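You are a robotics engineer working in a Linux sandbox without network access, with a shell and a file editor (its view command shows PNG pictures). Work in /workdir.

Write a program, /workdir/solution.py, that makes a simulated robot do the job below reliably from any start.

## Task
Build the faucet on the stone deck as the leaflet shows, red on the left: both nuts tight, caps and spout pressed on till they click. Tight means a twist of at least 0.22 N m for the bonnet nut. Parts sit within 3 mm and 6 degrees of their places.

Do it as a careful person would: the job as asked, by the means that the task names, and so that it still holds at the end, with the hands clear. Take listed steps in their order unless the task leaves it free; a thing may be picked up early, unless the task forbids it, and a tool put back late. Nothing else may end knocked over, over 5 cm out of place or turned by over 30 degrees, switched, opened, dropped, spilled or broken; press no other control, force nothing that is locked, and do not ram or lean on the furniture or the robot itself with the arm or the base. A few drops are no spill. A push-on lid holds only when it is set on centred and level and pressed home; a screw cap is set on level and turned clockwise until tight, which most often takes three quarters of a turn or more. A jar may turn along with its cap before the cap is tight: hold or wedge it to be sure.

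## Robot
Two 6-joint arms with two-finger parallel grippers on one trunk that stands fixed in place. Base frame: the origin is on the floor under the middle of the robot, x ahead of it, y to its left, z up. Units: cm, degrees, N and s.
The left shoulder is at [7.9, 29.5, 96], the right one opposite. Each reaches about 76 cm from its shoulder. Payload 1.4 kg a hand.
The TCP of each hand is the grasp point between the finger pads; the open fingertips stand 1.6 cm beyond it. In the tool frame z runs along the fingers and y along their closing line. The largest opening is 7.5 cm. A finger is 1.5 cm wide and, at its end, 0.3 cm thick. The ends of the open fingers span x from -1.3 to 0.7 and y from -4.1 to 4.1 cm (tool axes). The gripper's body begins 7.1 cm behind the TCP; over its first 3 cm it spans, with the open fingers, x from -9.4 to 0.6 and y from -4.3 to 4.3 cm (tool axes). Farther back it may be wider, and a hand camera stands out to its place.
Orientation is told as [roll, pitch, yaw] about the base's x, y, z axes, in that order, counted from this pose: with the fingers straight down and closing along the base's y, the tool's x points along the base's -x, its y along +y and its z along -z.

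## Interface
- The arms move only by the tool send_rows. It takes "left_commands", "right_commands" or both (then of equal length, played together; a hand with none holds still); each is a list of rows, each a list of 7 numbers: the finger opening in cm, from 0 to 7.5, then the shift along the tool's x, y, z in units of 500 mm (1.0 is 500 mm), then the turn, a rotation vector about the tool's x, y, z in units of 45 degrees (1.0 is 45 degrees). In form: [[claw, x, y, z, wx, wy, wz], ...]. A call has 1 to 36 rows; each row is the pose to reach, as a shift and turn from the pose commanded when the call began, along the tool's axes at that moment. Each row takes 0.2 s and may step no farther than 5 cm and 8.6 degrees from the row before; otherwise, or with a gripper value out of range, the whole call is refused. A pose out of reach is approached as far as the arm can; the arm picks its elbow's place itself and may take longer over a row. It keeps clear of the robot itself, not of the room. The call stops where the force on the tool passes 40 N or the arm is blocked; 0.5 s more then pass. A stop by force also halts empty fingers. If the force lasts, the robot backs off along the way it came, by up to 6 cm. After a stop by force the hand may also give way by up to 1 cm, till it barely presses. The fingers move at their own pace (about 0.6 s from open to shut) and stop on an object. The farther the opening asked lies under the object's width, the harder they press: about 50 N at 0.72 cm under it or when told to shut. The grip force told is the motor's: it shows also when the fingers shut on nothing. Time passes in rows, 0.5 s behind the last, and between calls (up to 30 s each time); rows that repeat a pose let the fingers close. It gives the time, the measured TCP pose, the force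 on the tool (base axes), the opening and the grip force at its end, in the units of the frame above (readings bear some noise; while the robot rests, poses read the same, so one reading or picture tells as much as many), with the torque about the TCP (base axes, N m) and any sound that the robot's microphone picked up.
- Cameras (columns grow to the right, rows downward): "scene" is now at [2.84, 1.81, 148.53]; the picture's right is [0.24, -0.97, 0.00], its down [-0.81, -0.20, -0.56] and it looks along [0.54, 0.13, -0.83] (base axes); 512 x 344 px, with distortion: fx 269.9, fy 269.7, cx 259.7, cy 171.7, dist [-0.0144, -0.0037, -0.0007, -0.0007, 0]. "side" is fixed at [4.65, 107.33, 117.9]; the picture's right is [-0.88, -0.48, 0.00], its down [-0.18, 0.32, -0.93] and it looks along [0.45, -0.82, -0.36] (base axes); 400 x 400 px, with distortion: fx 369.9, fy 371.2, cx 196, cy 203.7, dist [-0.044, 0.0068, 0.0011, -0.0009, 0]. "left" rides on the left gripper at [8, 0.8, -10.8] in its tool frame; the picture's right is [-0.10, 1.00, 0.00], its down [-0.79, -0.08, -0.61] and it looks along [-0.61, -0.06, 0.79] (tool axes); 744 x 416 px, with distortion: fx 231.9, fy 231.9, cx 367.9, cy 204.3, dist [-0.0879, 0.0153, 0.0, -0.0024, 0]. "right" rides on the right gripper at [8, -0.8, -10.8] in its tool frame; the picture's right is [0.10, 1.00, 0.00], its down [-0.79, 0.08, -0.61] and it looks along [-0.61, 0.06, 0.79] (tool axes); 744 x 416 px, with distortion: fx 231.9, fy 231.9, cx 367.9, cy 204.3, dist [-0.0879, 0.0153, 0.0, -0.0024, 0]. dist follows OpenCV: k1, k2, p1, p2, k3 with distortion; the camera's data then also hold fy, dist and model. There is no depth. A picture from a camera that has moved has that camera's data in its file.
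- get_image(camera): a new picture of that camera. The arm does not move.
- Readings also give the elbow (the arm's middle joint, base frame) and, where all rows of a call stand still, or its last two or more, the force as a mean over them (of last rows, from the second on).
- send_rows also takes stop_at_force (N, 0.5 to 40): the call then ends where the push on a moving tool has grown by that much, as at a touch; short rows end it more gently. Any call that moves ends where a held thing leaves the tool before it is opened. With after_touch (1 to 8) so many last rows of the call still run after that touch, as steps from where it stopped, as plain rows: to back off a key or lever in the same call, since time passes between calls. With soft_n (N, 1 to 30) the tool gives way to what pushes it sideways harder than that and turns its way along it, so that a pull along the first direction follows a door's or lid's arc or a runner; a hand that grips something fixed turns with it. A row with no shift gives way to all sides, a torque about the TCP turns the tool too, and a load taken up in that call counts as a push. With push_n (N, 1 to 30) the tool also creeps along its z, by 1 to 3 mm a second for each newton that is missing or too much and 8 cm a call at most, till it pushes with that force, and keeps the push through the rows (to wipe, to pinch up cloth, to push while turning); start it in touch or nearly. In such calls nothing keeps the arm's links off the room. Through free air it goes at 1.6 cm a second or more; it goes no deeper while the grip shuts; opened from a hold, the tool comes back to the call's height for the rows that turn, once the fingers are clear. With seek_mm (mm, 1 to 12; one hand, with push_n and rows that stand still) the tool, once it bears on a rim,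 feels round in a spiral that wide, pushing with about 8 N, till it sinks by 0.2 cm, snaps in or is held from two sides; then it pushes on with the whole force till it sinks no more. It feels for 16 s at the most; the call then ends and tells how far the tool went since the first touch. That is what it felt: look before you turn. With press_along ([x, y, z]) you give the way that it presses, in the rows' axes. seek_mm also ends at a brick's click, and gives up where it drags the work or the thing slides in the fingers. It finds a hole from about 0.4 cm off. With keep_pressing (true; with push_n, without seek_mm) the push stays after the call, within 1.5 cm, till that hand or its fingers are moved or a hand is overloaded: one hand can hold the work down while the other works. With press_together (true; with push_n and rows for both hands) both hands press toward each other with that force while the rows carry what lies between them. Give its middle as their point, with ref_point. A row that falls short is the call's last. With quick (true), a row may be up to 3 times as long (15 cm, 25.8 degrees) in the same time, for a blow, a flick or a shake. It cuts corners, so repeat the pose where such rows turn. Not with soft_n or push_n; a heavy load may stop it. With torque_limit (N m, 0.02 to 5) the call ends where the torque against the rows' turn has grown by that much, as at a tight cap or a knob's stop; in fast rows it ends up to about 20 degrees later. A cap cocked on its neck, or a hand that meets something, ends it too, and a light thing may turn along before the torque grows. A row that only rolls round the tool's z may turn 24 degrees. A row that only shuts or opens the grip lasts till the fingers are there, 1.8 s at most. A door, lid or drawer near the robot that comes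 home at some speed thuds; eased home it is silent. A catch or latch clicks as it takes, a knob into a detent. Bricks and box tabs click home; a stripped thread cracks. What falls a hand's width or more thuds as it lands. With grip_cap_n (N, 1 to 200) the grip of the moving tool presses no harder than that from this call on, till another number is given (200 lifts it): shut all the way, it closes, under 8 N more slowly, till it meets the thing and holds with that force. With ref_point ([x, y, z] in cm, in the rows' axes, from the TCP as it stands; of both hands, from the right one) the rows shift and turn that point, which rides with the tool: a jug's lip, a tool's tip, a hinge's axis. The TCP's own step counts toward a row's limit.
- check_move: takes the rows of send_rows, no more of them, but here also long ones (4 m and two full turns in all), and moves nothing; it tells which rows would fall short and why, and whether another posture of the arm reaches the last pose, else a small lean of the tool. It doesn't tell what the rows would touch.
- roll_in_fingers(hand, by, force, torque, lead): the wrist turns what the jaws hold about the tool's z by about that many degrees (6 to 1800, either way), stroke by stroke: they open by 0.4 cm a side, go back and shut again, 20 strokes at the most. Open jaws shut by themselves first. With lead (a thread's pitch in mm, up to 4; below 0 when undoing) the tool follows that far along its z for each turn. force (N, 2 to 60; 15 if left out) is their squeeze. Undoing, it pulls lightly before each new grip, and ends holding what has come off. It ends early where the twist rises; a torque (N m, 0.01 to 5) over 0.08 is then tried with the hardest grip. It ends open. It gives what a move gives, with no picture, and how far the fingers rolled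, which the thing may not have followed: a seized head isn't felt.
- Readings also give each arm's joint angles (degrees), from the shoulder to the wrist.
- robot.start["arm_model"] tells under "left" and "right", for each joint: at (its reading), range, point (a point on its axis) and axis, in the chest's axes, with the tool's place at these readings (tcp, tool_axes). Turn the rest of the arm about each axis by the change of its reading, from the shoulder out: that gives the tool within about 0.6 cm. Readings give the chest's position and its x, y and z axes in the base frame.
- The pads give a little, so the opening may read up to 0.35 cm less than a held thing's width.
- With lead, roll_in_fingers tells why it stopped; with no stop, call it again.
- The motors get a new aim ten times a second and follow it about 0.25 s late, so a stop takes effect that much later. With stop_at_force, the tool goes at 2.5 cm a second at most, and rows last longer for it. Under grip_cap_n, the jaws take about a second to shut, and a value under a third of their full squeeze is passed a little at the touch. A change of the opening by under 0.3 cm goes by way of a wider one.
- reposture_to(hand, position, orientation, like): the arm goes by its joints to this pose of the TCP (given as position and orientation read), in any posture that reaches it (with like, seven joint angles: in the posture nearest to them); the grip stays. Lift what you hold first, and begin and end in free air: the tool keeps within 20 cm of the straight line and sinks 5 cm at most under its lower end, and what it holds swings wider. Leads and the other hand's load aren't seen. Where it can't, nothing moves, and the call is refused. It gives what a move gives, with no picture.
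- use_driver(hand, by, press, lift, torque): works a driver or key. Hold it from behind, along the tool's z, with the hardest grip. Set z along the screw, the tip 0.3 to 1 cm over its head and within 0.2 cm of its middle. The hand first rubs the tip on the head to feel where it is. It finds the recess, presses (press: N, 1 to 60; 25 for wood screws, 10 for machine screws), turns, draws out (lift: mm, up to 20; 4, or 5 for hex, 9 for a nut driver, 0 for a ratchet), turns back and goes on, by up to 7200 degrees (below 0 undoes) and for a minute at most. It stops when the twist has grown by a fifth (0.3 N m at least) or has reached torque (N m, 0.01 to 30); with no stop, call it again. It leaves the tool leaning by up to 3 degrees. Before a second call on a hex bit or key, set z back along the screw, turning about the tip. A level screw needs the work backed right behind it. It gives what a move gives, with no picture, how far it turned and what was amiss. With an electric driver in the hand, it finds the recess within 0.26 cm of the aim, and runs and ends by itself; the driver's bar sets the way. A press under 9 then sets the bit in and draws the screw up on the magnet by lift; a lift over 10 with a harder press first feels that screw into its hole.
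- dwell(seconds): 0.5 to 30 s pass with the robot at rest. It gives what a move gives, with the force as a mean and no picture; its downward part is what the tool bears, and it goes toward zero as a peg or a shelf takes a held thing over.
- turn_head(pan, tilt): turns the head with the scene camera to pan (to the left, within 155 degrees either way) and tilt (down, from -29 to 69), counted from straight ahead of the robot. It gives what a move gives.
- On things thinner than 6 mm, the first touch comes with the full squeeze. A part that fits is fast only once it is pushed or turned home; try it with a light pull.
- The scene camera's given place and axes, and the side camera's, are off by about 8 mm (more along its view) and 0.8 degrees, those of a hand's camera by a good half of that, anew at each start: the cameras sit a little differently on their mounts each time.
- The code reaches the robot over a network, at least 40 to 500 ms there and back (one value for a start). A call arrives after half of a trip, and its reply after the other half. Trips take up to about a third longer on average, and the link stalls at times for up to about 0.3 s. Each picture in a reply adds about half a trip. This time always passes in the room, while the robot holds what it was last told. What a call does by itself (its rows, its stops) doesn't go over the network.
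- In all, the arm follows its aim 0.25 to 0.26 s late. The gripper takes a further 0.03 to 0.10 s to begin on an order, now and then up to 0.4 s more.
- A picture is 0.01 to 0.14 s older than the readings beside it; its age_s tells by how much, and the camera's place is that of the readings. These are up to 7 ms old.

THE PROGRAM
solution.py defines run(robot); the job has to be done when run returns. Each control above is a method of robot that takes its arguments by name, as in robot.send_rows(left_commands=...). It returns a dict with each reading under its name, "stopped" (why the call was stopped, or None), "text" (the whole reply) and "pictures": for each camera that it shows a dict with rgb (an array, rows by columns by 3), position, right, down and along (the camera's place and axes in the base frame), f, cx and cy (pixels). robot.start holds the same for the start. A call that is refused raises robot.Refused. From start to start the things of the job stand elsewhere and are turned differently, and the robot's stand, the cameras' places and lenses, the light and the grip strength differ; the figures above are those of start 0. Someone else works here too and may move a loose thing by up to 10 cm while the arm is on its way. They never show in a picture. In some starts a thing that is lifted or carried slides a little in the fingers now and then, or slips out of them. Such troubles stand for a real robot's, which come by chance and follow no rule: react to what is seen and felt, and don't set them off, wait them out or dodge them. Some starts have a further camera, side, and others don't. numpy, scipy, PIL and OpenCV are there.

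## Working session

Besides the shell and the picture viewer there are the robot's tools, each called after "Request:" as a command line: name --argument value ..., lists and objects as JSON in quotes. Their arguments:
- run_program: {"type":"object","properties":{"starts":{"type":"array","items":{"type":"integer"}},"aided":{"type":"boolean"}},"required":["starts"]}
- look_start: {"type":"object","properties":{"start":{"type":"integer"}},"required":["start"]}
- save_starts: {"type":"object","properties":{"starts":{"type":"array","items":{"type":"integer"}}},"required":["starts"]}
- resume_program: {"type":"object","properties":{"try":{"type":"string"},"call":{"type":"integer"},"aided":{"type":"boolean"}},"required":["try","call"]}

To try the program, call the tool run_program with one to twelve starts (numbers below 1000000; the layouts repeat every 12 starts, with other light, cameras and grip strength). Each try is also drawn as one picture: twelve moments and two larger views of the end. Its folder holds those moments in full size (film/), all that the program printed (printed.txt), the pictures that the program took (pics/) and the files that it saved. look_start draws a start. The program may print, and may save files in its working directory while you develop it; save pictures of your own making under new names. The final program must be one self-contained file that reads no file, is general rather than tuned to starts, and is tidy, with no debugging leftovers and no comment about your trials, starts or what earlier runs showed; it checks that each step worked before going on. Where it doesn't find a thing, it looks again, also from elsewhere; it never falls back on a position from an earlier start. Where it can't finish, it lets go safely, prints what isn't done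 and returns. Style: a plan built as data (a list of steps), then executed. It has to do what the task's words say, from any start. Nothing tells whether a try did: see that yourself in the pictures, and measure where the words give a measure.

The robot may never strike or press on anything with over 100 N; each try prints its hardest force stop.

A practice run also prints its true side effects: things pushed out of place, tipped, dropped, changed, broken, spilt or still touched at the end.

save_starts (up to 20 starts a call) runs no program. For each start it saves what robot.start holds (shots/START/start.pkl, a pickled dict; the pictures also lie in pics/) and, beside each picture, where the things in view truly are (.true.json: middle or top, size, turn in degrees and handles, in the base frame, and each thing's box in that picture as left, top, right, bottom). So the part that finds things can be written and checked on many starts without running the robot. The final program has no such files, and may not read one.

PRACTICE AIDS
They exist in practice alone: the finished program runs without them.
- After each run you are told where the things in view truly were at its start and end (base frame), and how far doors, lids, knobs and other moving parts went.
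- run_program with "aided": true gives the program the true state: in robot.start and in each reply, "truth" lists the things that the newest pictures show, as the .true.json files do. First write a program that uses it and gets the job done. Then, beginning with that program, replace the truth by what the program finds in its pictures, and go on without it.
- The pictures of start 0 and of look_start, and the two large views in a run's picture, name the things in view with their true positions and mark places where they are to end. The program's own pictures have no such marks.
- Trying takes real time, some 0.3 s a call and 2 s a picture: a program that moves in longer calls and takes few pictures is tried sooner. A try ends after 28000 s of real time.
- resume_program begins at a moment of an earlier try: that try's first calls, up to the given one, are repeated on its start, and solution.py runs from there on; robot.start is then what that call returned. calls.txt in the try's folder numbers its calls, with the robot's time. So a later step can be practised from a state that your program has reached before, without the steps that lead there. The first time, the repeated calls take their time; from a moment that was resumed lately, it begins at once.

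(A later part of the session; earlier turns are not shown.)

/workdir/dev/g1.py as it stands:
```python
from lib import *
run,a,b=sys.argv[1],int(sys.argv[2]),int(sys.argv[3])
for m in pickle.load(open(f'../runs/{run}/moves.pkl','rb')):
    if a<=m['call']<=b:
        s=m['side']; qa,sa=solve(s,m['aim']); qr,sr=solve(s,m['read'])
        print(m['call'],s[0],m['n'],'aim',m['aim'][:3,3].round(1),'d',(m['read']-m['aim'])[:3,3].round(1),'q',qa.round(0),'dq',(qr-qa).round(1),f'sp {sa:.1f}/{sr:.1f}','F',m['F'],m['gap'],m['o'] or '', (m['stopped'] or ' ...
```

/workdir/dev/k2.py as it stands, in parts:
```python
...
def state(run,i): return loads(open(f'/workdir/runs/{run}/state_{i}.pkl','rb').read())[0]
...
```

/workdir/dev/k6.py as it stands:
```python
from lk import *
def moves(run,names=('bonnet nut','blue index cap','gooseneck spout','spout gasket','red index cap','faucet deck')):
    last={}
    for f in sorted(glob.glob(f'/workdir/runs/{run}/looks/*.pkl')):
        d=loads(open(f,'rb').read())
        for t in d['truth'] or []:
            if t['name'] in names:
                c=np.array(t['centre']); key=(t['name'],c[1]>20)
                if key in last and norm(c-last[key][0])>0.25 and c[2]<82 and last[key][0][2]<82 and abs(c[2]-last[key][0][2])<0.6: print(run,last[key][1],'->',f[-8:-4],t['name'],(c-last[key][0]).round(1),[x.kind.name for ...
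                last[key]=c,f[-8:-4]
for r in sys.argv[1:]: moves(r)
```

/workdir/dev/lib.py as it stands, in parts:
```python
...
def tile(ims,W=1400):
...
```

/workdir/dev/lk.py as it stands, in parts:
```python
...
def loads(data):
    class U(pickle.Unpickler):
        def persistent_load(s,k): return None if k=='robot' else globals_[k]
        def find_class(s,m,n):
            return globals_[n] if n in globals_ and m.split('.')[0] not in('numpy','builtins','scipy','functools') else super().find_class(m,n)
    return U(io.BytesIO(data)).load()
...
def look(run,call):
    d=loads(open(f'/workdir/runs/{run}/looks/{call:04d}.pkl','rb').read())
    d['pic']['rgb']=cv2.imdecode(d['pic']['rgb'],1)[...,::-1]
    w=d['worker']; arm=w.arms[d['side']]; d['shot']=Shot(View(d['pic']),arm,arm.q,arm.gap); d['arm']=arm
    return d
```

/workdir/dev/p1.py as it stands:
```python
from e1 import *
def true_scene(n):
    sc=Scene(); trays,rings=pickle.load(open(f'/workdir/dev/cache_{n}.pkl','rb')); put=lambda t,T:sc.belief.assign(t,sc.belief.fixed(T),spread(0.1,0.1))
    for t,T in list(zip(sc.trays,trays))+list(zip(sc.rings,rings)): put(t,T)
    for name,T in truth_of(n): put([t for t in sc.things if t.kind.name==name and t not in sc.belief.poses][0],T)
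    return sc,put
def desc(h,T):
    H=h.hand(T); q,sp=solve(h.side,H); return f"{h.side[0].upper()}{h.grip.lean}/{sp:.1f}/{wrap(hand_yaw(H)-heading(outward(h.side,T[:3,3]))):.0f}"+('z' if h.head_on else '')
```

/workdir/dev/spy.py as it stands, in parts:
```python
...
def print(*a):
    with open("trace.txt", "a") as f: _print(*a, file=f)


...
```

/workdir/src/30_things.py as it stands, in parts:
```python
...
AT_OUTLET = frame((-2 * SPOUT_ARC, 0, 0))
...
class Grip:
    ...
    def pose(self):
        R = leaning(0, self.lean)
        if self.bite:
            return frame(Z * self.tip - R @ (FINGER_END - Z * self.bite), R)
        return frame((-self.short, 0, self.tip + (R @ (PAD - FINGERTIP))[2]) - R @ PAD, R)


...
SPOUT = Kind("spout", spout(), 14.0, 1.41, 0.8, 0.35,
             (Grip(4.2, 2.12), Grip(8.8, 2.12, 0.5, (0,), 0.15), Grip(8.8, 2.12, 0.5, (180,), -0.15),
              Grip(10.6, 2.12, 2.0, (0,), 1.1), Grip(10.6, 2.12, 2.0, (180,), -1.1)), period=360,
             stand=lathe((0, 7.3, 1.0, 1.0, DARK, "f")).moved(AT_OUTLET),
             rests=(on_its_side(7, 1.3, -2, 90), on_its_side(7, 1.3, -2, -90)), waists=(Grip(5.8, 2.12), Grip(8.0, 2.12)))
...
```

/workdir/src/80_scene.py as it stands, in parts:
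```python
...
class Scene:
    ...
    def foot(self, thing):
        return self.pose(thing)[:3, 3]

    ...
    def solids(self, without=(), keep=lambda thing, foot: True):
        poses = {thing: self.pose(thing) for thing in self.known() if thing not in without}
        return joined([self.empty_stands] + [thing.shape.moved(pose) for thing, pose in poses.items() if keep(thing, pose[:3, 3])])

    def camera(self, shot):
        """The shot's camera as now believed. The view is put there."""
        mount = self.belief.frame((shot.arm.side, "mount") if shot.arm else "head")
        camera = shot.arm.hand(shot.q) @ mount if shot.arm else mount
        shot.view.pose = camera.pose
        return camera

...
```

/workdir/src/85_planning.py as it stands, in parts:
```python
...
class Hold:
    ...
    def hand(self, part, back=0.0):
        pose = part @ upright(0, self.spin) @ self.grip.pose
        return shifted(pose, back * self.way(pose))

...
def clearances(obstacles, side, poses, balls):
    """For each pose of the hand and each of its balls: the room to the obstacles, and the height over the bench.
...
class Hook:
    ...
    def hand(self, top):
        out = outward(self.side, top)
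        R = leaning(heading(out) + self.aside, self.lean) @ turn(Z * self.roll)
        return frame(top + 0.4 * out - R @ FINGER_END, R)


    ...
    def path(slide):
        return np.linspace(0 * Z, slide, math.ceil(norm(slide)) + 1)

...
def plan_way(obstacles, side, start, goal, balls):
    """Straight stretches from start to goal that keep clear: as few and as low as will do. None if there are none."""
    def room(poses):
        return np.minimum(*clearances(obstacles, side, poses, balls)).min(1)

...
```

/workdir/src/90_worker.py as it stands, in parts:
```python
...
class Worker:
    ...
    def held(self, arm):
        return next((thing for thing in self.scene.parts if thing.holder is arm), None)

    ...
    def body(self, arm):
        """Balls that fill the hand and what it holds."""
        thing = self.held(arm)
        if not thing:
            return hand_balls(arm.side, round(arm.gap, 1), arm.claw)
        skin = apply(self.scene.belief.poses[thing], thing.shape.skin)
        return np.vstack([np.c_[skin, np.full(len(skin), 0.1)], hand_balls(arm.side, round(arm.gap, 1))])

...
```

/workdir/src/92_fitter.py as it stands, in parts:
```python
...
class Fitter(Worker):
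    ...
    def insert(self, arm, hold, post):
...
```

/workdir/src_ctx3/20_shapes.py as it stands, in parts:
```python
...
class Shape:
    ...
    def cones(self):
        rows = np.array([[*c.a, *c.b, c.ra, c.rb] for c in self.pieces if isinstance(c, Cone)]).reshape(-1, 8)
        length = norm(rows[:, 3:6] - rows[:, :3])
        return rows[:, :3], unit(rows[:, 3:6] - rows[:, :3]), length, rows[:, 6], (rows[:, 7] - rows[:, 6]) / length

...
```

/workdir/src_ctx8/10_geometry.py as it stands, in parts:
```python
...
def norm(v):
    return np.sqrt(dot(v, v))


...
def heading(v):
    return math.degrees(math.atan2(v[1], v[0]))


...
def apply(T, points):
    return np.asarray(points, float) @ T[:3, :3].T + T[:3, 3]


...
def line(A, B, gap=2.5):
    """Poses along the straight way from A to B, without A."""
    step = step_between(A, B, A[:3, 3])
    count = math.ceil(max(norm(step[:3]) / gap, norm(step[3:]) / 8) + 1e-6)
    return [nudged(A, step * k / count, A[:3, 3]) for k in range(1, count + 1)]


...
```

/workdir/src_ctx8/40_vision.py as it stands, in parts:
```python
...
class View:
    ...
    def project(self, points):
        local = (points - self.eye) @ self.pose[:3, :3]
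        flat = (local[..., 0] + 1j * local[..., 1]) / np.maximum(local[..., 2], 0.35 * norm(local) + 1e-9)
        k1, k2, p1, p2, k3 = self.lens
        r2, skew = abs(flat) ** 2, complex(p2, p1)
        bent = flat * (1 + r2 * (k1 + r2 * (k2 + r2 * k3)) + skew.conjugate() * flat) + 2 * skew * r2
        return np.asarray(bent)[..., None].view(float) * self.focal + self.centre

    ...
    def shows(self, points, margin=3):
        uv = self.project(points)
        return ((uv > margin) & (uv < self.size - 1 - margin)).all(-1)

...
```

```bash
cd /workdir; cat src/40_vision.py; ls runs | tail -20
```

```text
# ----------------------------------------------------------------------------------------------
# Vision: shapes are matched to pictures by their edges and their paints.
# ----------------------------------------------------------------------------------------------

def ramp(value, none, full):
    return np.clip((value - none) / (full - none), 0, 1)


WOOD = np.array([228, 188, 137])
# Steel mirrors what is around it, so its entry tells what cannot be steel and counts against a match.
PAINTS = {
    DARK: lambda r, g, b: ramp(np.maximum(np.maximum(r, g), b), 130, 60),
    RED: lambda r, g, b: ramp(r / g, 1.6, 2.3),
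    BLUE: lambda r, g, b: ramp(b / np.maximum(r, g), 1.15, 1.5),
    BRASS: lambda r, g, b: ramp(b / g, 0.7, 0.5) * ramp(r / g, 1.9, 1.6),
    WHITE: lambda r, g, b: ramp(np.minimum(b, r), 170, 205),
    SKY: lambda r, g, b: ramp(b / r, 0.85, 1.0),
    STEEL: lambda r, g, b: np.maximum(ramp(np.maximum(r, b), 110, 60), ramp(np.minimum(b / g, np.minimum(g / r, r / b)), 0.65, 0.45)),
}
FAST_PAINTS = DARK, RED, BLUE, BRASS, SKY  # these look the same in the shade of the hand


def sample(image, uv, how=cv2.INTER_LINEAR):
    return cv2.remap(image, uv.astype(np.float32), None, how, borderMode=cv2.BORDER_REPLICATE)


class View:
    """A picture with its camera."""
    BINS, MARGIN = 8, 72

    def __init__(self, picture):
        u, _, vt = np.linalg.svd(np.array([picture["right"], picture["down"], picture["along"]], float).T)
        self.pose = frame(picture["position"], u @ vt)
        self.focal = np.array([picture["f"], picture.get("fy", picture["f"])], float)
        self.centre = np.array([picture["cx"], picture["cy"]], float)
        self.lens = [float(k) for k in picture.get("dist", np.zeros(5))]
        self.rgb = np.asarray(picture["rgb"], np.uint8)
        self.size = np.array(self.rgb.shape[1::-1])

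    def halved(self):
        small = object.__new__(View)
        small.pose, small.lens, small.rgb = self.pose, self.lens, cv2.pyrDown(self.rgb)
        small.focal, small.centre, small.size = self.focal / 2, self.centre / 2, np.array(small.rgb.shape[1::-1])
        return small

    @property
    def eye(self):
        return self.pose[:3, 3]

    def project(self, points):
        local = (points - self.eye) @ self.pose[:3, :3]
        flat = (local[..., 0] + 1j * local[..., 1]) / np.maximum(local[..., 2], 0.35 * norm(local) + 1e-9)
        k1, k2, p1, p2, k3 = self.lens
        r2, skew = abs(flat) ** 2, complex(p2, p1)
        bent = flat * (1 + r2 * (k1 + r2 * (k2 + r2 * k3)) + skew.conjugate() * flat) + 2 * skew * r2
        return np.asarray(bent)[..., None].view(float) * self.focal + self.centre

    def jacobian(self, points):
        """Pixels per cm of each point's shift: n x 2 x 3."""
        uv = self.project(points[:, None] + 0.01 * np.eye(4, 3))
        return (uv[:, :3] - uv[:, 3:]).transpose(0, 2, 1) * 100

    def shows(self, points, margin=3):
        uv = self.project(points)
        return ((uv > margin) & (uv < self.size - 1 - margin)).all(-1)

    def exposed(self):
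        """The picture with its brightness and colour cast evened out by the wood of the bench."""
        pixels = self.rgb[::3, ::3].reshape(-1, 3).astype(float)
        r, g, b = pixels.T
        bright = max(np.percentile(r, 90), 100)
        wood = (r > 0.7 * bright) & (abs(b - 0.55 * r) < 0.25 * r) & (abs(g - 0.79 * r) < 0.19 * r)
        return self.rgb * np.float32(WOOD / np.median(pixels[wood], axis=0) if wood.mean() > 0.05 else 235 / bright)

    @cached_property
    def signal(self):
        """Brightness and two colour differences, scaled so that edges of each count alike."""
        return cv2.transform(np.sqrt(self.exposed() + 20), 22 * np.array([[0.33, 0.34, 0.33], [1, -1, 0], [0.45, 0.45, -0.9]]))

    @cached_property
    def maps(self):
        """How well each pixel shows an edge across each direction, then each paint: 0 to 255."""
        smooth = cv2.GaussianBlur(self.signal, (0, 0), 0.6)
        gx, gy = (cv2.Sobel(smooth, cv2.CV_32F, *order, scale=0.125) for order in ((1, 0), (0, 1)))
        xx, xy, yy = (cv2.transform(a * b, np.ones((1, 3))) for a, b in ((gx, gx), (gx, gy), (gy, gy)))
        strength, even, odd = np.sqrt(xx + yy), xx - yy, 2 * xy
        scale = 1 / ((cv2.magnitude(even, odd) * strength + 1e-3) * (strength + 2.5 + 0.6 * cv2.blur(strength, (9, 9))))
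        maps = [np.maximum(even * math.cos(phi) + odd * math.sin(phi), 0) ** 2 * scale
                for phi in np.arange(self.BINS) * 2 * math.pi / self.BINS]
        colours = cv2.split(cv2.GaussianBlur(self.exposed(), (0, 0), 0.6) + np.float32(8))
        maps += [paint(*colours) for paint in PAINTS.values()]
        return np.array([np.pad(cv2.convertScaleAbs(image, alpha=255), self.MARGIN) for image in maps])


class Sketch:
    """What a view would show of a shape: edge points and painted points, less those hidden."""

    def __init__(self, view, shape, others=Shape(), gap_px=3.0, heeded=PAINTS):
        points, directions = shape.edges(view.eye, gap_px / view.focal[0])
        patches, paints = shape.patches(view.eye)
        spots, count = np.vstack([points, patches]), len(points)
        own = ~shape.hides(spots, view.eye)
        shown = own & view.shows(spots)
        shown[shown] = ~others.hides(spots[shown], view.eye)
        self.share = shown[:count].sum() / max(own[:count].sum(), 1)
        self.points, self.directions = points[shown[:count]], directions[shown[:count]]
        painted = {paint: patches[shown[count:] & (paints == paint)] for paint in heeded}
        self.painted = {paint: spots for paint, spots in painted.items() if len(spots) >= 3}

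    def trace(self, view, move):
        """The edge points after the move: in space, in the picture, and their normals there."""
        points, ahead = apply(move, [self.points, self.points + 0.02 * self.directions])
        uv, onward = view.project(np.array([points, ahead]))
        return points, uv, unit(onward - uv)[:, ::-1] * (1, -1)

    def scores(self, view, move, reach):
        """How well the sketch matches when it is moved and then slid by up to reach pixels."""
        _, uv, normals = self.trace(view, move)
        groups = [(np.round(np.arctan2(normals[:, 1], normals[:, 0]) / np.pi * view.BINS) % view.BINS, uv, 1.0)]
        for paint, points in self.painted.items():
            weight = -0.5 if paint == STEEL else 0.35 / len(self.painted.keys() - {STEEL})
            groups.append((view.BINS + paint, view.project(apply(move, points)), weight))
            if paint == WHITE:
                groups += [(view.BINS + foreign, groups[-1][1], -0.5) for foreign in (RED, BLUE)]
            if paint not in (DARK, STEEL):
                hull = cv2.convexHull(uv.astype(np.float32))[:, 0]
                groups.append((view.BINS + paint, hull + 2.5 * unit(hull - hull.mean(0)), -weight))
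        layers = np.concatenate([np.zeros(len(spots)) + layer for layer, spots, _ in groups]).astype(int)
        weights = np.concatenate([np.full(len(spots), weight / len(spots) / 255, np.float32) for _, spots, weight in groups])
        u, v = (np.vstack([spots for _, spots, _ in groups]).round().clip(0, view.size - 1) + view.MARGIN - reach).astype(int).T
        side = 2 * reach[1] + 1, 2 * reach[0] + 1
        windows = np.lib.stride_tricks.sliding_window_view(view.maps, side, axis=(1, 2))
        return (weights @ windows[layers, v, u].reshape(len(u), -1).astype(np.float32)).reshape(side)


@dataclass
class Match:
    pose: np.ndarray
    score: float = 0.0
    spread: np.ndarray = None
    share: float = 0.0


def edge_offsets(view, uv, normals, reach):
    """For each point: how far along its normal the nearest clear edge lies, and how clear it is."""
    steps = np.arange(-reach - 1, reach + 1.01, 0.5)
    line = uv[:, None] + steps[:, None] * normals[:, None]
    along = normals[:, None, ::-1] * (1, -1)
    lines = np.vstack([line - along, line, line + along])
    colours = sample(view.signal, lines, cv2.INTER_CUBIC).reshape(3, *line.shape[:2], 3).sum(0) / 3
    slope, steps = norm(colours[:, 2:] - colours[:, :-2]), steps[1:-1]
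    left, here, right = slope[:, :-2], slope[:, 1:-1], slope[:, 2:]
    merit = (here >= left) * (here > right) * np.sqrt(here) * np.exp(-(steps[1:-1] / reach) ** 2)
    at = np.arange(len(uv)), merit.argmax(1)
    fine = 0.25 * (left[at] - right[at]) / np.minimum(left[at] - 2 * here[at] + right[at], -1e-6)
    return steps[1:-1][at[1]] + fine.clip(-0.3, 0.3), (merit[at] > 0) * ramp(here[at], 2.0, 14.0)


def refine(view, sketch, start, guess, doubt, pivot, reaches):
    """Pull the sketch (drawn at the pose start) onto the picture's edges, held back by the guess."""
    pose, sure = start, np.linalg.inv(doubt)
    for reach in reaches:
        points, uv, normals = sketch.trace(view, pose @ inverse(start))
        offsets, clear = edge_offsets(view, uv, normals, reach)
        J = (normals[:, None] @ view.jacobian(points) @ step_jacobian(points - pivot))[:, 0]
        strayed, step = step_between(guess, pose, pivot), np.zeros(6)
        for _ in range(3):
            weight = clear / (1 + ((offsets - J @ step) / (0.3 * reach)) ** 2) * min(1.0, 60 / len(uv)) / 0.5 ** 2
            H = J.T @ (J * weight[:, None]) + sure
            step = np.linalg.solve(H, J.T @ (weight * offsets) - sure @ strayed)
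        pose = nudged(pose, step, pivot)
    return pose, np.linalg.inv(H)


def locate(view, shape, guess, doubt, pivot, others=Shape(), heeded=FAST_PAINTS):
    """Find a shape near its guessed pose. doubt is the covariance of the guess about the pivot."""
    sketch = Sketch(view, shape.moved(guess), others, 4.0, heeded)
    if len(sketch.points) < 10:
        return Match(guess, 0.0, doubt)
    each = view.jacobian(sketch.points) @ step_jacobian(sketch.points - pivot)
    J = each.mean(0)
    seen = J @ doubt @ J.T + np.eye(2)
    gain, sure = doubt @ J.T @ np.linalg.inv(seen), np.linalg.inv(doubt)
    reach = np.clip(3 * np.sqrt(np.diag(seen)), 3, 70).astype(int)
    slides = np.stack(np.meshgrid(*(np.arange(-r, r + 1) for r in reach)), axis=-1)
    cost = 0.008 * dot(slides @ np.linalg.inv(seen), slides)
    draws = np.random.default_rng(0).standard_normal((48, 6)) @ np.linalg.cholesky(doubt).T
    draws[0] = 0
    draws -= draws @ (gain @ J).T
    normals = sketch.trace(view, np.eye(4))[2]
    warp = np.std((normals[:, None] @ each)[:, 0] @ draws.T)
    found = []
    for step in draws[:math.ceil(8 * warp ** 2)]:
        scores = cv2.GaussianBlur(sketch.scores(view, nudged(np.eye(4), step, pivot), reach), (0, 0), 0.8) - cost
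        found.append((scores.max(), step + gain @ slides.reshape(-1, 2)[scores.argmax()]))
    matches = []
    for _, step in sorted(found, key=lambda item: -item[0])[:3]:
        start = nudged(guess, step, pivot)
        for reaches, gap in (((5, 3.5, 2.5), 4.0), ((2, 1.5, 1.5), 2.5)):
            sketch = Sketch(view, shape.moved(start), others, gap, heeded)
            if len(sketch.points) < 10:
                break
            drawn, (start, cov) = start, refine(view, sketch, start, guess, doubt, pivot, reaches)
        else:
            strayed = step_between(guess, start, pivot)
            score = sketch.scores(view, start @ inverse(drawn), np.zeros(2, int)).item()
            matches.append(Match(start, score - 0.002 * strayed @ sure @ strayed, cov, sketch.share))
    return max(matches, key=lambda match: match.score, default=Match(guess, 0.0, doubt))
019_start12
019_start14
019_start17
019_start3
019_start4
019_start7
019_start8
020_start12
021_start1
021_start11
021_start14
021_start17
021_start24
021_start3
021_start4
021_start7
021_start8
022_start11
022_start3
022_start4
```

```bash
cd /workdir; grep -n "STEP" runs/022_start11/trace.txt; sed -n '/STEP 33/,$p' runs/022_start11/trace.txt | cut -c1-220 | head -70
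```

```text
1:STEP 0 find_all call 0 t 0 cpu 0
4:STEP 27 fit low base shank call 33 t 105.2 cpu 120
53:STEP 28 press_home low base shank call 144 t 380.4 cpu 161
54:STEP 29 fit lift rod guide call 144 t 380.4 cpu 161
69:STEP 30 press_home lift rod guide call 177 t 431.6 cpu 163
70:STEP 31 fit white rod cap guide call 177 t 431.6 cpu 163
98:STEP 32 press_home white rod cap guide call 231 t 526.4 cpu 170
99:STEP 33 fit spout shank call 231 t 526.4 cpu 170
131:STEP 34 square spout shank call 563 t 1822.0 cpu 1525
132:STEP 35 press_home spout shank call 563 t 1822.0 cpu 1525
133:STEP 36 inspect call 563 t 1822.0 cpu 1525
134:STEP 39 square spout shank call 567 t 1860.7 cpu 1525
135:STEP 42 press_home white rod cap guide call 567 t 1860.7 cpu 1525
136:STEP 43 press_home spout shank call 567 t 1860.7 cpu 1525
STEP 33 fit spout shank call 231 t 526.4 cpu 170
  approach spout at [ 66.01 -20.55  74.29] right lean 71 tip 10.6 off -8 spare 15.5
    look[235] s:T.59/.58 err [ 0.09  0.09 -0.1 ] tilt 0/0 yawerr 0
    look[237] s:T.42/.36 err [ 0.17  0.11 -0.18] tilt 0/1 yawerr 0
    crept in 4, miss [-0.03 -0.04 -0.17]
    shut gap 2.16 force 59.7
fit spout shank: the spout slipped out of the fingers
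  surveyed, missing: ['empty holder', 'spout']
  off: []
  searched[245] spout: truth [([61.5, -22.3, 81.4], 0)] NOT FOUND
fit spout shank: cannot find the spout
  surveyed, missing: ['empty holder', 'spout']
  off: []
  searched[298] spout: truth [([61.5, -22.3, 81.4], 0)] NOT FOUND
fit spout shank: cannot find the spout
  surveyed, missing: ['spout']
  off: []
  searched[351] spout: truth [([61.5, -22.3, 81.4], 0)] NOT FOUND
fit spout shank: cannot find the spout
  surveyed, missing: ['empty holder', 'spout']
  off: [('gasket', np.float64(0.7))]
  searched[404] spout: truth [([61.5, -22.3, 81.4], 0)] NOT FOUND
fit spout shank: cannot find the spout
  surveyed, missing: ['empty holder', 'spout']
  off: []
  searched[457] spout: truth [([61.5, -22.3, 81.4], 0)] NOT FOUND
fit spout shank: cannot find the spout
  surveyed, missing: ['spout']
  off: []
  searched[510] spout: truth [([61.5, -22.3, 81.4], 0)] NOT FOUND
fit spout shank: cannot find the spout
FAILED 33
STEP 34 square spout shank call 563 t 1822.0 cpu 1525
STEP 35 press_home spout shank call 563 t 1822.0 cpu 1525
STEP 36 inspect call 563 t 1822.0 cpu 1525
STEP 39 square spout shank call 567 t 1860.7 cpu 1525
STEP 42 press_home white rod cap guide call 567 t 1860.7 cpu 1525
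STEP 43 press_home spout shank call 567 t 1860.7 cpu 1525
CLICKED ['guide']
END [33] calls 568 t 1865.5 cpu 1525
```

```bash
cd /workdir; sed -n '/STEP 33/,/STEP 35/p' runs/022_start4/trace.txt | cut -c1-220 | head -70; cd dev; python3 g1.py 022_start4 124 134
```

```text
STEP 33 fit spout shank call 117 t 217.9 cpu 59
  approach spout at [ 62.57 -19.94  74.32] right lean 78 tip 10.6 off -8 spare 20.3
    look[121] s:T.48/.52 err [ 0.13 -0.09  0.13] tilt 0/0 yawerr 1
    look[123] s:T.35/.35 err [ 0.21 -0.06  0.06] tilt 0/0 yawerr 1
    crept in 4, miss [-0.03 -0.05 -0.15]
    shut gap 2.16 force 55.3
    look[130] s:F.27/.30 err [ 0.31 -0.09  0.51] tilt 2/2 yawerr 0 deckpos [ -1.74 -38.96] foot -4.0 yaw -3
  slip_on right lean 78 tip 10.6 off -40 spare 2.9
    look[132] s:F.28/.29 err [-0.49  0.01  0.75] tilt 2/2 yawerr 0 deckpos [-5.45 -0.82] foot 8.4 yaw 1
    align[133]  rise -0.77 [0.94 0.93][ 1. -1. -1.] -> [ 0.5  0.5  1.2  1.5 -1.  -0.3] F [-6.5 -9.4 -2.8]
    align[134]  rise -0.13 [0.54 0.55][ 2. -1. -0.] -> [-0.1 -0.1 -0.  -0.1 -0.   0.2] F [0.3 0.8 0. ]
    look[136] d:T.81 lb:T.41 s:T.37/.33 err [-0.57  0.15  0.38] tilt 0/0 yawerr -1 deckpos [-4.5   0.04] foot 7.1 yaw 0
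    look[138] d:T.75/.76 lb:T.44 s:F.23/.28 err [-0.57  0.15  0.47] tilt 0/0 yawerr -1 deckpos [-4.5   0.04] foot 7.1 yaw 0
    align[139]  rise -0.40 [ 0.   -0.19][-0.  0.  1.] -> [-0.   0.3  1.1  0.6 -0.2  0.9] F [ 7.8 11.8 -1.6]
    look[140] d:T.74/.75 lb:T.46 s:F.28/.28 err [-0.43  0.07  0.37] tilt 1/1 yawerr -1 deckpos [-4.62 -0.26] foot 6.0 yaw 0
    align[141]  rise -0.05 [0.  0.3][ 1. -0.  1.] -> [-0.  -0.   0.1 -0.4  0.2  0.2] F [ 8.9 13.3 -2.2]
    look[142] d:T.73/.74 lb:T.45 s:F.27/.28 err [-0.45  0.04  0.49] tilt 0/0 yawerr -0 deckpos [-4.61 -0.06] foot 5.8 yaw 0
    align[143]  rise -0.40 [-0.03 -0.03][-0.  0.  0.] -> [-0.2 -0.3 -0.3 -0.9  0.6  0.2] F [-6.4 -7.3 -5.1]
    look[144] d:T.75/.75 lb:T.45 s:T.29/.30 err [0.03 0.   0.28] tilt 1/1 yawerr -0 deckpos [-4.5   0.14] foot 6.2 yaw 0
    align[145]  rise -0.05 [-0.58 -0.27][-1.  0.  0.] -> [ 0.  -0.   0.4 -0.2 -0.4 -0.2] F [ 9.6 13.7 -1.1]
    look[146] d:T.74/.74 lb:T.44 s:F.28/.32 err [-0.12  0.21  0.39] tilt 0/1 yawerr -1 deckpos [-4.92 -0.24] foot 5.7 yaw 1
    align[147]  rise -0.40 [ 0.03 -0.01][-0. -0. -0.] -> [ 0.1 -0.1  0.2  0.1  0.  -0.5] F [-2.  -2.1 -4.6]
    look[148] d:T.76 lb:T.45 s:T.33/.34 err [-0.06  0.15  0.27] tilt 1/0 yawerr -1 deckpos [-5.01 -0.04] foot 5.5 yaw 1
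    align[149]  rise -0.40 [-0.   -0.11][ 0.  0. -0.] -> [-0.  -0.1  0.1  0.2  0.2 -0.3] F [ 0.4  1.7 -2.4]
    look[150] d:T.76 lb:T.46 s:T.33/.35 err [0.01 0.09 0.19] tilt 1/0 yawerr -1 deckpos [-5.01 -0.04] foot 5.5 yaw 1
    align[151]  rise -0.40 [-0.08 -0.06][ 0.  0. -0.] -> [-0.3  0.   0.  -0.   0.6  0.2] F [-5.6 -7.9 -3.3]
    look[152] d:T.77 lb:T.45 s:T.35/.35 err [ 0.23 -0.01  0.1 ] tilt 1/0 yawerr -1 deckpos [-5.11 -0.03] foot 5.4 yaw 1
    align[153]  rise -0.40 [-0.24  0.02][-0.  1. -0.] -> [-0.2 -0.1  0.1 -0.3  0.4 -0. ] F [-5.1 -7.1 -2.1]
    look[154] d:T.76 lb:T.45 s:T.34/.34 err [0.15 0.06 0.05] tilt 1/0 yawerr -1 deckpos [-5.11 -0.03] foot 5.4 yaw 1
    align[155]  rise -0.40 [-0.14 -0.07][-0.  0. -0.] -> [-0.2 -0.1  0.1 -0.2  0.5  0.1] F [-10.3 -12.6  -0.1]
    look[156] d:T.77 lb:T.45 s:T.33/.35 err [ 0.15  0.11 -0.01] tilt 1/0 yawerr -0 deckpos [-5.11 -0.03] foot 5.4 yaw 0
    align[157]  rise -0.40 [-0.15 -0.07][-0.  0.  0.] -> [-0.1 -0.1  0.  -0.4  0.3  0.7] F [-1.3  1.   3.8]
    look[158] d:T.75/.75 lb:T.46 s:T.35/.35 err [ 0.13  0.09 -0.01] tilt 1/1 yawerr -1 deckpos [-5.11 -0.03] foot 5.4 yaw 0
    align[159]  rise -0.40 [-0.12 -0.07][-0.  0.  1.] -> [-0.3 -0.2 -0.  -1.2  0.9  0.7] F [4.  6.6 4.7]
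    look[160] d:T.75/.75 lb:T.46 s:T.35/.36 err [ 0.19  0.12 -0.03] tilt 0/1 yawerr -0 deckpos [-5.11 -0.03] foot 5.4 yaw 0
    align[161]  rise -0.40 [-0.23 -0.19][-1.  1.  0.] -> [ 0.3 -0.1  1.1  0.  -1.1 -0.7] F [ 2.5  2.4 -0.8]
    look[162] d:T.77 lb:T.45 s:T.33/.33 err [-0.04  0.19  0.17] tilt 1/1 yawerr -0 deckpos [-5.11 -0.13] foot 4.3 yaw 1
    look[166] s:T.37/.33 err [0.19 0.06 0.02] tilt 2/1 yawerr -1 deckpos [-5.31 -0.12] foot 1.8 yaw 1
STEP 34 square spout shank call 166 t 288.9 cpu 67
STEP 35 press_home spout shank call 166 t 288.9 cpu 67
124 r 2 aim [ 59.9 -21.7  85.3] d [-0.2 -0.1 -0.2] q [ 12.  38. 120. -52. 102.   6.] dq [ 0.  -0.3  0.1  1.1  0.4  0.8] sp 20.7/20.8 F [-4.5 -1.1  3.1] 3.9  
125 r 2 aim [ 60.1 -21.8  84.9] d [-0.2 -0.1 -0.1] q [ 12.  39. 120. -53. 101.   6.] dq [ 0.  -0.4  0.1  1.2  0.5  0.7] sp 20.6/20.6 F [-5.1 -1.1  4.3] 3.9  
126 r 2 aim [ 60.1 -21.8  84.6] d [-0.2 -0.1 -0.2] q [ 12.  40. 120. -53. 101.   6.] dq [ 0.  -0.2  0.1  1.1  0.5  0.7] sp 20.6/20.6 F [-3.8  0.1  3.3] 3.9  
127 r 2 aim [ 60.1 -21.8  84.4] d [-0.1 -0.1 -0.1] q [ 12.  40. 120. -54. 101.   6.] dq [ 0.  -0.3  0.1  0.8  0.4  0.6] sp 20.6/20.6 F [-0.4 -0.6  3.1] 3.9  
128 r 1 aim [ 60.1 -21.8  84.4] d [-0.1 -0.  -0. ] q [ 12.  40. 120. -54. 101.   6.] dq [ 0.1 -0.4  0.1  0.9  0.5  0.6] sp 20.6/20.6 F [-1.  -0.1  3.4] 2.16 {'grip_cap_n': 200.0} 
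129 r 8 aim [ 60.  -21.8  88.2] d [-0.5 -0.2 -1.3] q [ 12.  33. 119. -45. 102.   6.] dq [-0.1  0.6  0.5  0.9 -0.   0. ] sp 20.4/20.6 F [ 0.4  0.3 -8.4] 2.16  
131 r 30 aim [ 53.6  15.7 101. ] d [-0.2 -0.1 -0.6] q [ 54.  56.  44.  14. 140.  19.] dq [-0.1 -0.3  1.   0.7 -1.1 -0.4] sp 1.8/1.9 F [ -7.3 -12.9  -5. ] 2.16  
133 r 3 aim [ 54.3  16.4 100.3] d [-0.5 -0.4 -1. ] q [ 54.  60.  40.  13. 141.  20.] dq [-0.1 -0.8  1.8  2.  -1.4 -0.6] sp 1.3/1.5 F [-6.5 -9.4 -2.8] 2.16  
134 r 3 aim [ 54.7  16.6 100.1] d [-0.4 -0.3 -0.9] q [ 54.  60.  40.  10. 142.  20.] dq [-0.1 -0.2  0.2  3.1 -1.2 -0.3] sp 1.4/1.4 F [0.3 0.8 0. ] 2.16  
```

```bash
cd /workdir/dev; cat lk.py k2.py | head -40; cat > n1.py <<'E'
from lk import *
run=sys.argv[1]
last={}
for f in sorted(glob.glob(f'/workdir/runs/{run}/looks/*.pkl')):
    d=loads(open(f,'rb').read())
    for t in d['truth'] or []:
        if 'tray' in t['name']:
            c=np.array(t['centre']); key=c[1]>20
            if key not in last or norm(c-last[key][0])>0.15 or abs(t['yaw']-last[key][2])>0.8: print(last.get(key,(0,0))[1],'->',f[-8:-4],t['name'],c,t['yaw'],[x.kind.name for x in d['things']][-1:],d['side'])
            last[key]=c,f[-8:-4],t['yaw']
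E
for s in 3 4 11; do python3 n1.py 022_start$s; done; python3 - <<'E'
import sys; sys.path.insert(0,'/workdir/dev')
from lk import *
d=loads(open('/workdir/runs/022_start4/looks/0121.pkl','rb').read())
for t in d['truth']: print({k:v for k,v in t.items() if k not in('box',)})
E
```

```text
from lib import *
import io
def loads(data):
    class U(pickle.Unpickler):
        def persistent_load(s,k): return None if k=='robot' else globals_[k]
        def find_class(s,m,n):
            return globals_[n] if n in globals_ and m.split('.')[0] not in('numpy','builtins','scipy','functools') else super().find_class(m,n)
    return U(io.BytesIO(data)).load()
import lib; globals_=vars(lib)
def look(run,call):
    d=loads(open(f'/workdir/runs/{run}/looks/{call:04d}.pkl','rb').read())
    d['pic']['rgb']=cv2.imdecode(d['pic']['rgb'],1)[...,::-1]
    w=d['worker']; arm=w.arms[d['side']]; d['shot']=Shot(View(d['pic']),arm,arm.q,arm.gap); d['arm']=arm
    return d
from lk import *
from p1 import desc
def state(run,i): return loads(open(f'/workdir/runs/{run}/state_{i}.pkl','rb').read())[0]
if __name__=='__main__':
    w=state('021_start8',15); sc=w.scene
    for t in sc.known(): print(t.kind.name, sc.foot(t), round(heading(sc.pose(t)[:3,0])))
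    th=w.part(HANDLE,'hot'); print(sc.foot(th))
    s=Site(sc,th,grips_for(th),sc.pose(th),True)
    for i in np.argwhere(np.isfinite(s.costs)):
        i=tuple(i); c=s.costs[i]; h=s.examine(i); 
        balls=hand_balls(h.side,h.grip.width,h.grip.opening); poses=np.array([h.hand(s.pose,b) for b in (0,1,2.2,3.6,5.2,7)])
        room,height=clearances(s.others,h.side,poses,balls); k=np.unravel_index(room.argmin(),room.shape)
        print(desc(h,s.pose),f'{c:.1f} {s.costs[i]:.1f} room {room.min():.2f} ball {balls[k[1]]} h {height.min():.2f}')
{'name': 'faucet deck', 'centre': [56.3, 16.9, 80.2], 'size': [32.0, 13.0, 12.4], 'yaw': -87.0, 'tilt': 0, 'foot_top_z': [74.0, 86.4]}
{'name': 'red cartridge', 'centre': [70.3, 50.3, 77.9], 'size': [2.6, 2.6, 7.8], 'yaw': 102.0, 'tilt': 0, 'foot_top_z': [74.0, 81.8]}
{'name': 'tall handle base', 'centre': [42.0, 17.9, 76.3], 'size': [5.4, 5.4, 4.7], 'yaw': -28.0, 'tilt': 0, 'foot_top_z': [74.0, 78.7]}
{'name': 'cross handle', 'centre': [40.9, 55.2, 75.5], 'size': [6.8, 6.8, 2.2], 'yaw': 148.0, 'tilt': 0, 'foot_top_z': [74.4, 76.6]}
{'name': 'blue cartridge', 'centre': [70.1, -15.1, 77.9], 'size': [2.6, 2.6, 7.8], 'yaw': -106.0, 'tilt': 0, 'foot_top_z': [74.0, 81.8]}
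{'name': 'tall handle base', 'centre': [32.9, 28.9, 76.3], 'size': [5.4, 5.4, 4.7], 'yaw': 19.0, 'tilt': 0, 'foot_top_z': [74.0, 78.7]}
{'name': 'cross handle', 'centre': [37.0, 2.3, 75.1], 'size': [6.8, 6.8, 2.2], 'yaw': -60.0, 'tilt': 0, 'foot_top_z': [74.0, 76.2]}
{'name': 'spout gasket', 'centre': [60.0, 53.5, 75.5], 'size': [5.6, 5.3, 0.5], 'yaw': -90.0, 'tilt': 0, 'foot_top_z': [75.3, 75.8]}
{'name': 'low spout base', 'centre': [55.2, 16.8, 81.7], 'size': [5.4, 5.1, 2.1], 'yaw': 54.0, 'tilt': 0, 'foot_top_z': [80.6, 82.7]}
{'name': 'lift rod', 'centre': [60.1, 17.1, 85.3], 'size': [0.6, 0.6, 9.5], 'yaw': -53.0, 'tilt': 0, 'foot_top_z': [80.6, 90.1]}
{'name': 'bonnet nut', 'centre': [53.1, 46.9, 75.3], 'size': [3.8, 3.6, 1.8], 'yaw': 126.0, 'tilt': 0, 'foot_top_z': [74.4, 76.2]}
{'name': 'red index cap', 'centre': [40.9, 64.1, 74.8], 'size': [2.2, 2.2, 1.5], 'yaw': 173.0, 'tilt': 0, 'foot_top_z': [74.0, 75.5]}
{'name': 'bonnet nut', 'centre': [52.2, -16.5, 75.3], 'size': [3.8, 3.6, 1.8], 'yaw': -135.0, 'tilt': 0, 'foot_top_z': [74.4, 76.2]}
{'name': 'blue index cap', 'centre': [38.5, -18.7, 75.1], 'size': [2.2, 2.2, 1.5], 'yaw': -90.0, 'tilt': 0, 'foot_top_z': [74.4, 75.9]}
{'name': 'gooseneck spout', 'centre': [57.3, -22.0, 81.4], 'size': [2.9, 11.0, 14.0], 'yaw': -90.0, 'tilt': 0, 'foot_top_z': [74.3, 88.4]}
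{'name': 'white rod cap', 'centre': [60.1, 17.1, 90.1], 'size': [1.8, 1.8, 2.2], 'yaw': -137.0, 'tilt': 0, 'foot_top_z': [89.0, 91.3]}
```

```bash
cd /workdir/dev; python3 k6.py 022_start4 022_start3 022_start11; cat > n2.py <<'E'
from lk import *
from k2 import state
w=state('022_start4',33); sc=w.scene
sp=[t for t in sc.parts if t.kind is SPOUT][0]
print(sc.pose(sp)[:3,3],heading(sc.pose(sp)[:3,0]),apply(sc.pose(sp),AT_OUTLET[:3,3]))
for t in sc.trays: print(sc.foot(t),heading(sc.pose(t)[:3,0]))
d=look('022_start4',130); w=d['worker']; sc=w.scene; arm=d['arm']; th=w.held(arm)
print(sc.foot(th), sc.empty_stands.cones[-1:] )
for t in d['truth']:
    if 'spout' in t['name']: print(t)
ms=[m for m in pickle.load(open('../runs/022_start4/moves.pkl','rb')) if m['call']==131][0]
goal=ms['aim']; start=arm.hand().pose
ob=sc.solids([th]); balls=w.body(arm)
st=plan_way(ob,arm.side,start,goal,balls); print([s[:3,3] for s in st])
poses=np.array(line(start,st[0])); room,h=clearances(ob,arm.side,poses,balls); print(np.c_[poses[:,:3,3],room.min(1),h.min(1)].round(1)[:12])
E
python3 n2.py
```

```text
022_start4 0123 -> 0130 bonnet nut [-0.8  0.   0. ] ['spout'] right
022_start4 0123 -> 0130 blue index cap [-0.9  0.2  0. ] ['spout'] right
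022_start4 0130 -> 0132 bonnet nut [-2.3  3.7  0. ] ['spout'] right
022_start4 0130 -> 0132 blue index cap [-1.9  2.1  0. ] ['spout'] right
022_start3 0079 -> 0086 bonnet nut [ 0.3 -0.2  0. ] ['white rod cap'] left
022_start3 0079 -> 0086 blue index cap [ 0.5 -0.8  0. ] ['white rod cap'] left
022_start3 0079 -> 0086 gooseneck spout [ 0.8 -0.3  0. ] ['white rod cap'] left
022_start11 0037 -> 0047 spout gasket [ 0.5 -1.4  0. ] [] left
022_start11 0037 -> 0047 bonnet nut [-0.1 -1.2  0. ] [] left
022_start11 0037 -> 0047 red index cap [ 0.1 -0.4  0. ] [] left
022_start11 0117 -> 0127 spout gasket [0.3 0.3 0. ] ['low base'] left
022_start11 0117 -> 0127 bonnet nut [0.6 0.2 0.5] ['low base'] left
022_start11 0117 -> 0127 red index cap [0.4 0.  0. ] ['low base'] left
022_start11 0237 -> 0247 bonnet nut [-0.5  0.   0. ] [] right
022_start11 0237 -> 0247 blue index cap [-0.7  0.1  0. ] [] right
022_start11 0237 -> 0247 gooseneck spout [-0.8 -0.3  0. ] [] right
[ 62.57 -19.94  74.32] 2.208714183059269 [ 54.24 -20.26  74.33]
[48.28 49.74 74.  ] 2.350203594769467
[ 50.8  -14.38  74.01] 2.105511521177016
[ 61.86 -20.13  76.96] [[ 54.37 -20.35  74.23  -0.     0.01   1.     7.3    1.     0.     0.     1.     0.     0.  ]]
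{'name': 'spout gasket', 'centre': [60.0, 53.5, 75.5], 'size': [5.6, 5.3, 0.5], 'yaw': -90.0, 'tilt': 0, 'foot_top_z': [75.3, 75.8]}
{'name': 'low spout base', 'centre': [55.2, 16.8, 81.7], 'size': [5.4, 5.1, 2.1], 'yaw': 54.0, 'tilt': 0, 'foot_top_z': [80.6, 82.7]}
{'name': 'gooseneck spout', 'centre': [56.6, -22.1, 83.8], 'size': [2.9, 11.0, 14.0], 'yaw': -90.0, 'tilt': 2, 'foot_top_z': [76.6, 91.0]}
[array([ 53.56,  15.66, 101.03])]
[[ 60.1 -17.9  89.6   3.7   3.6]
 [ 59.6 -15.6  90.3   4.1   4.3]
 [ 59.2 -13.4  91.1   4.4   5.1]
 [ 58.8 -11.2  91.9   4.6   5.9]
 [ 58.3  -8.9  92.6   5.3   6.6]
 [ 57.9  -6.7  93.4   6.1   7.4]
 [ 57.5  -4.5  94.2   6.    8.2]
 [ 57.   -2.2  94.9   3.7   8.9]
 [ 56.6   0.   95.7   3.3   9.7]
 [ 56.2   2.3  96.4   4.1  10.4]
 [ 55.7   4.5  97.2   3.1  11.2]
 [ 55.3   6.7  98.    3.5  12. ]]
```

```bash
cd /workdir/dev; ls ../runs/022_start4/ ../runs/022_start4/film | head -40; cat > n3.py <<'E'
from lk import *
ims=[]
for c in (123,130,132):
    d=look('022_start4',c); ims.append(d['pic']['rgb'][...,::-1])
cv2.imwrite('/tmp/a.png',np.vstack([cv2.resize(i,None,fx=1.5,fy=1.5) for i in ims[:2]]))
E
python3 n3.py
```

```text
../runs/022_start4/:
calls.txt
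film
film.png
looks
moves.pkl
pics
printed.txt
solution.py
state_0.pkl
state_27.pkl
state_28.pkl
state_29.pkl
state_30.pkl
state_31.pkl
state_32.pkl
state_33.pkl
state_34.pkl
state_35.pkl
state_36.pkl
state_39.pkl
state_42.pkl
state_43.pkl
state_end.pkl
trace.txt

../runs/022_start4/film:
00_0s.png
01_25s.png
02_74s.png
03_103s.png
04_130s.png
05_164s.png
06_199s.png
07_251s.png
08_316s.png
09_391s.png
10_486s.png
11_599s.png
```

View /tmp/a.png

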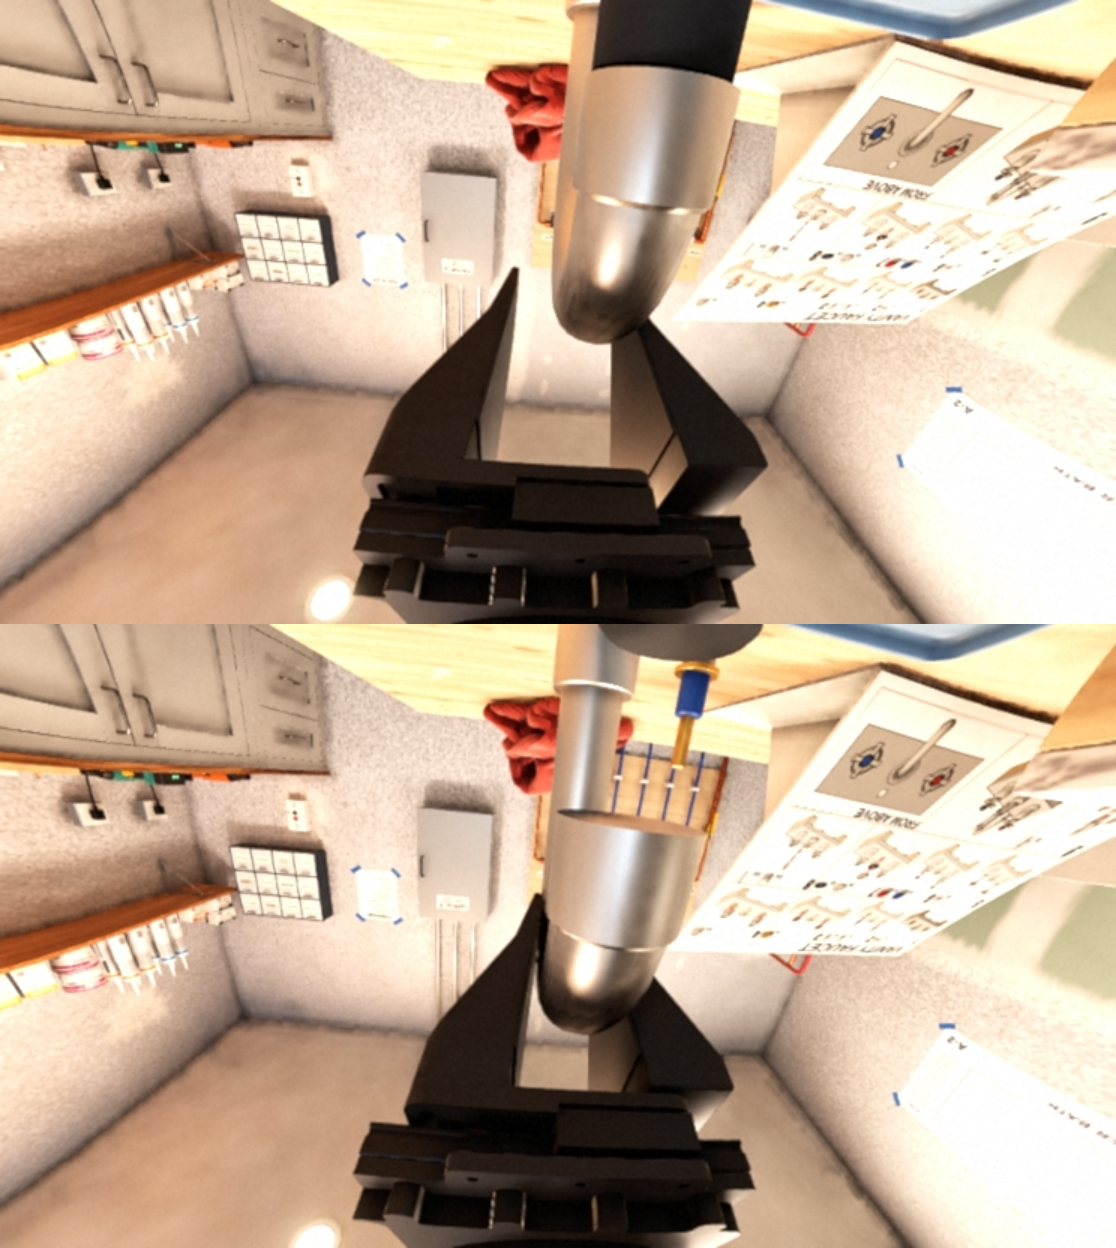

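```bash
cd /workdir/dev; cat > n3.py <<'E'
from lk import *
import glob
ims=[]
for run in ('022_start4','021_start7','021_start24'):
  for f in sorted(glob.glob(f'/workdir/runs/{run}/looks/*.pkl'))[::-1][:40]:
    d=look(run,int(f[-8:-4])); w=d['worker']; sc=w.scene
    sp=[t for t in sc.parts if t.kind is SPOUT][0]
    if sp.on_stand or sp not in w.origins: break
    sc.camera(d['shot']); v=d['shot'].view; p=apply(w.origins[sp],(-3,0,2))
    if v.shows(p,40) and norm(p-v.eye)<60:
        u=v.project(p).astype(int); print(run,f[-8:-4],norm(p-v.eye))
        ims.append(cv2.resize(v.rgb[u[1]-40:u[1]+40,u[0]-40:u[0]+40,::-1],None,fx=5,fy=5,interpolation=cv2.INTER_CUBIC))
cv2.imwrite('/tmp/a.png',tile(ims[:6],1250))
E
python3 n3.py
```

```text
021_start24 0716 57.07694221418933
021_start24 0699 52.23699231901642
```

View /tmp/a.png

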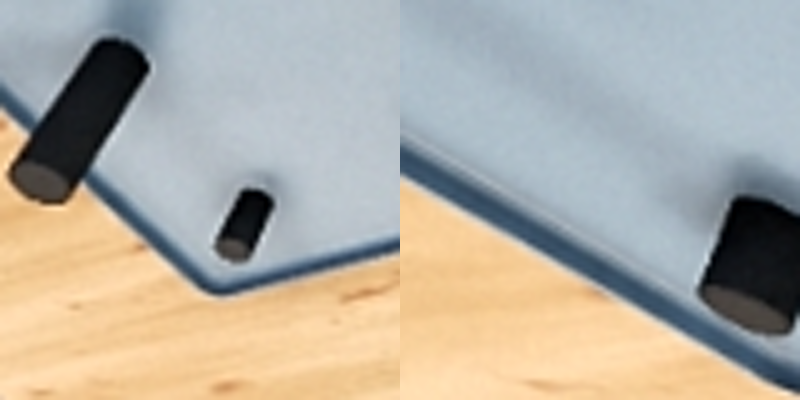

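```bash
cd /workdir/dev; ls ../runs/021_start24/film ../runs/021_start24/pics | head -20; cat > n3.py <<'E'
from lk import *
import glob
ims=[]
for run,c in (('021_start24',716),('021_start24',699)):
    d=look(run,c); ims.append(cv2.resize(d['pic']['rgb'][...,::-1],None,fx=1.8,fy=1.8,interpolation=cv2.INTER_CUBIC))
cv2.imwrite('/tmp/a.png',np.vstack(ims))
E
python3 n3.py
```

```text
../runs/021_start24/film:
00_0s.png
01_38s.png
02_104s.png
03_169s.png
04_236s.png
05_331s.png
06_466s.png
07_651s.png
08_843s.png
09_1041s.png
10_1217s.png
11_1369s.png

../runs/021_start24/pics:
000_left.json
000_left.png
000_right.json
000_right.png
000_scene.json
```

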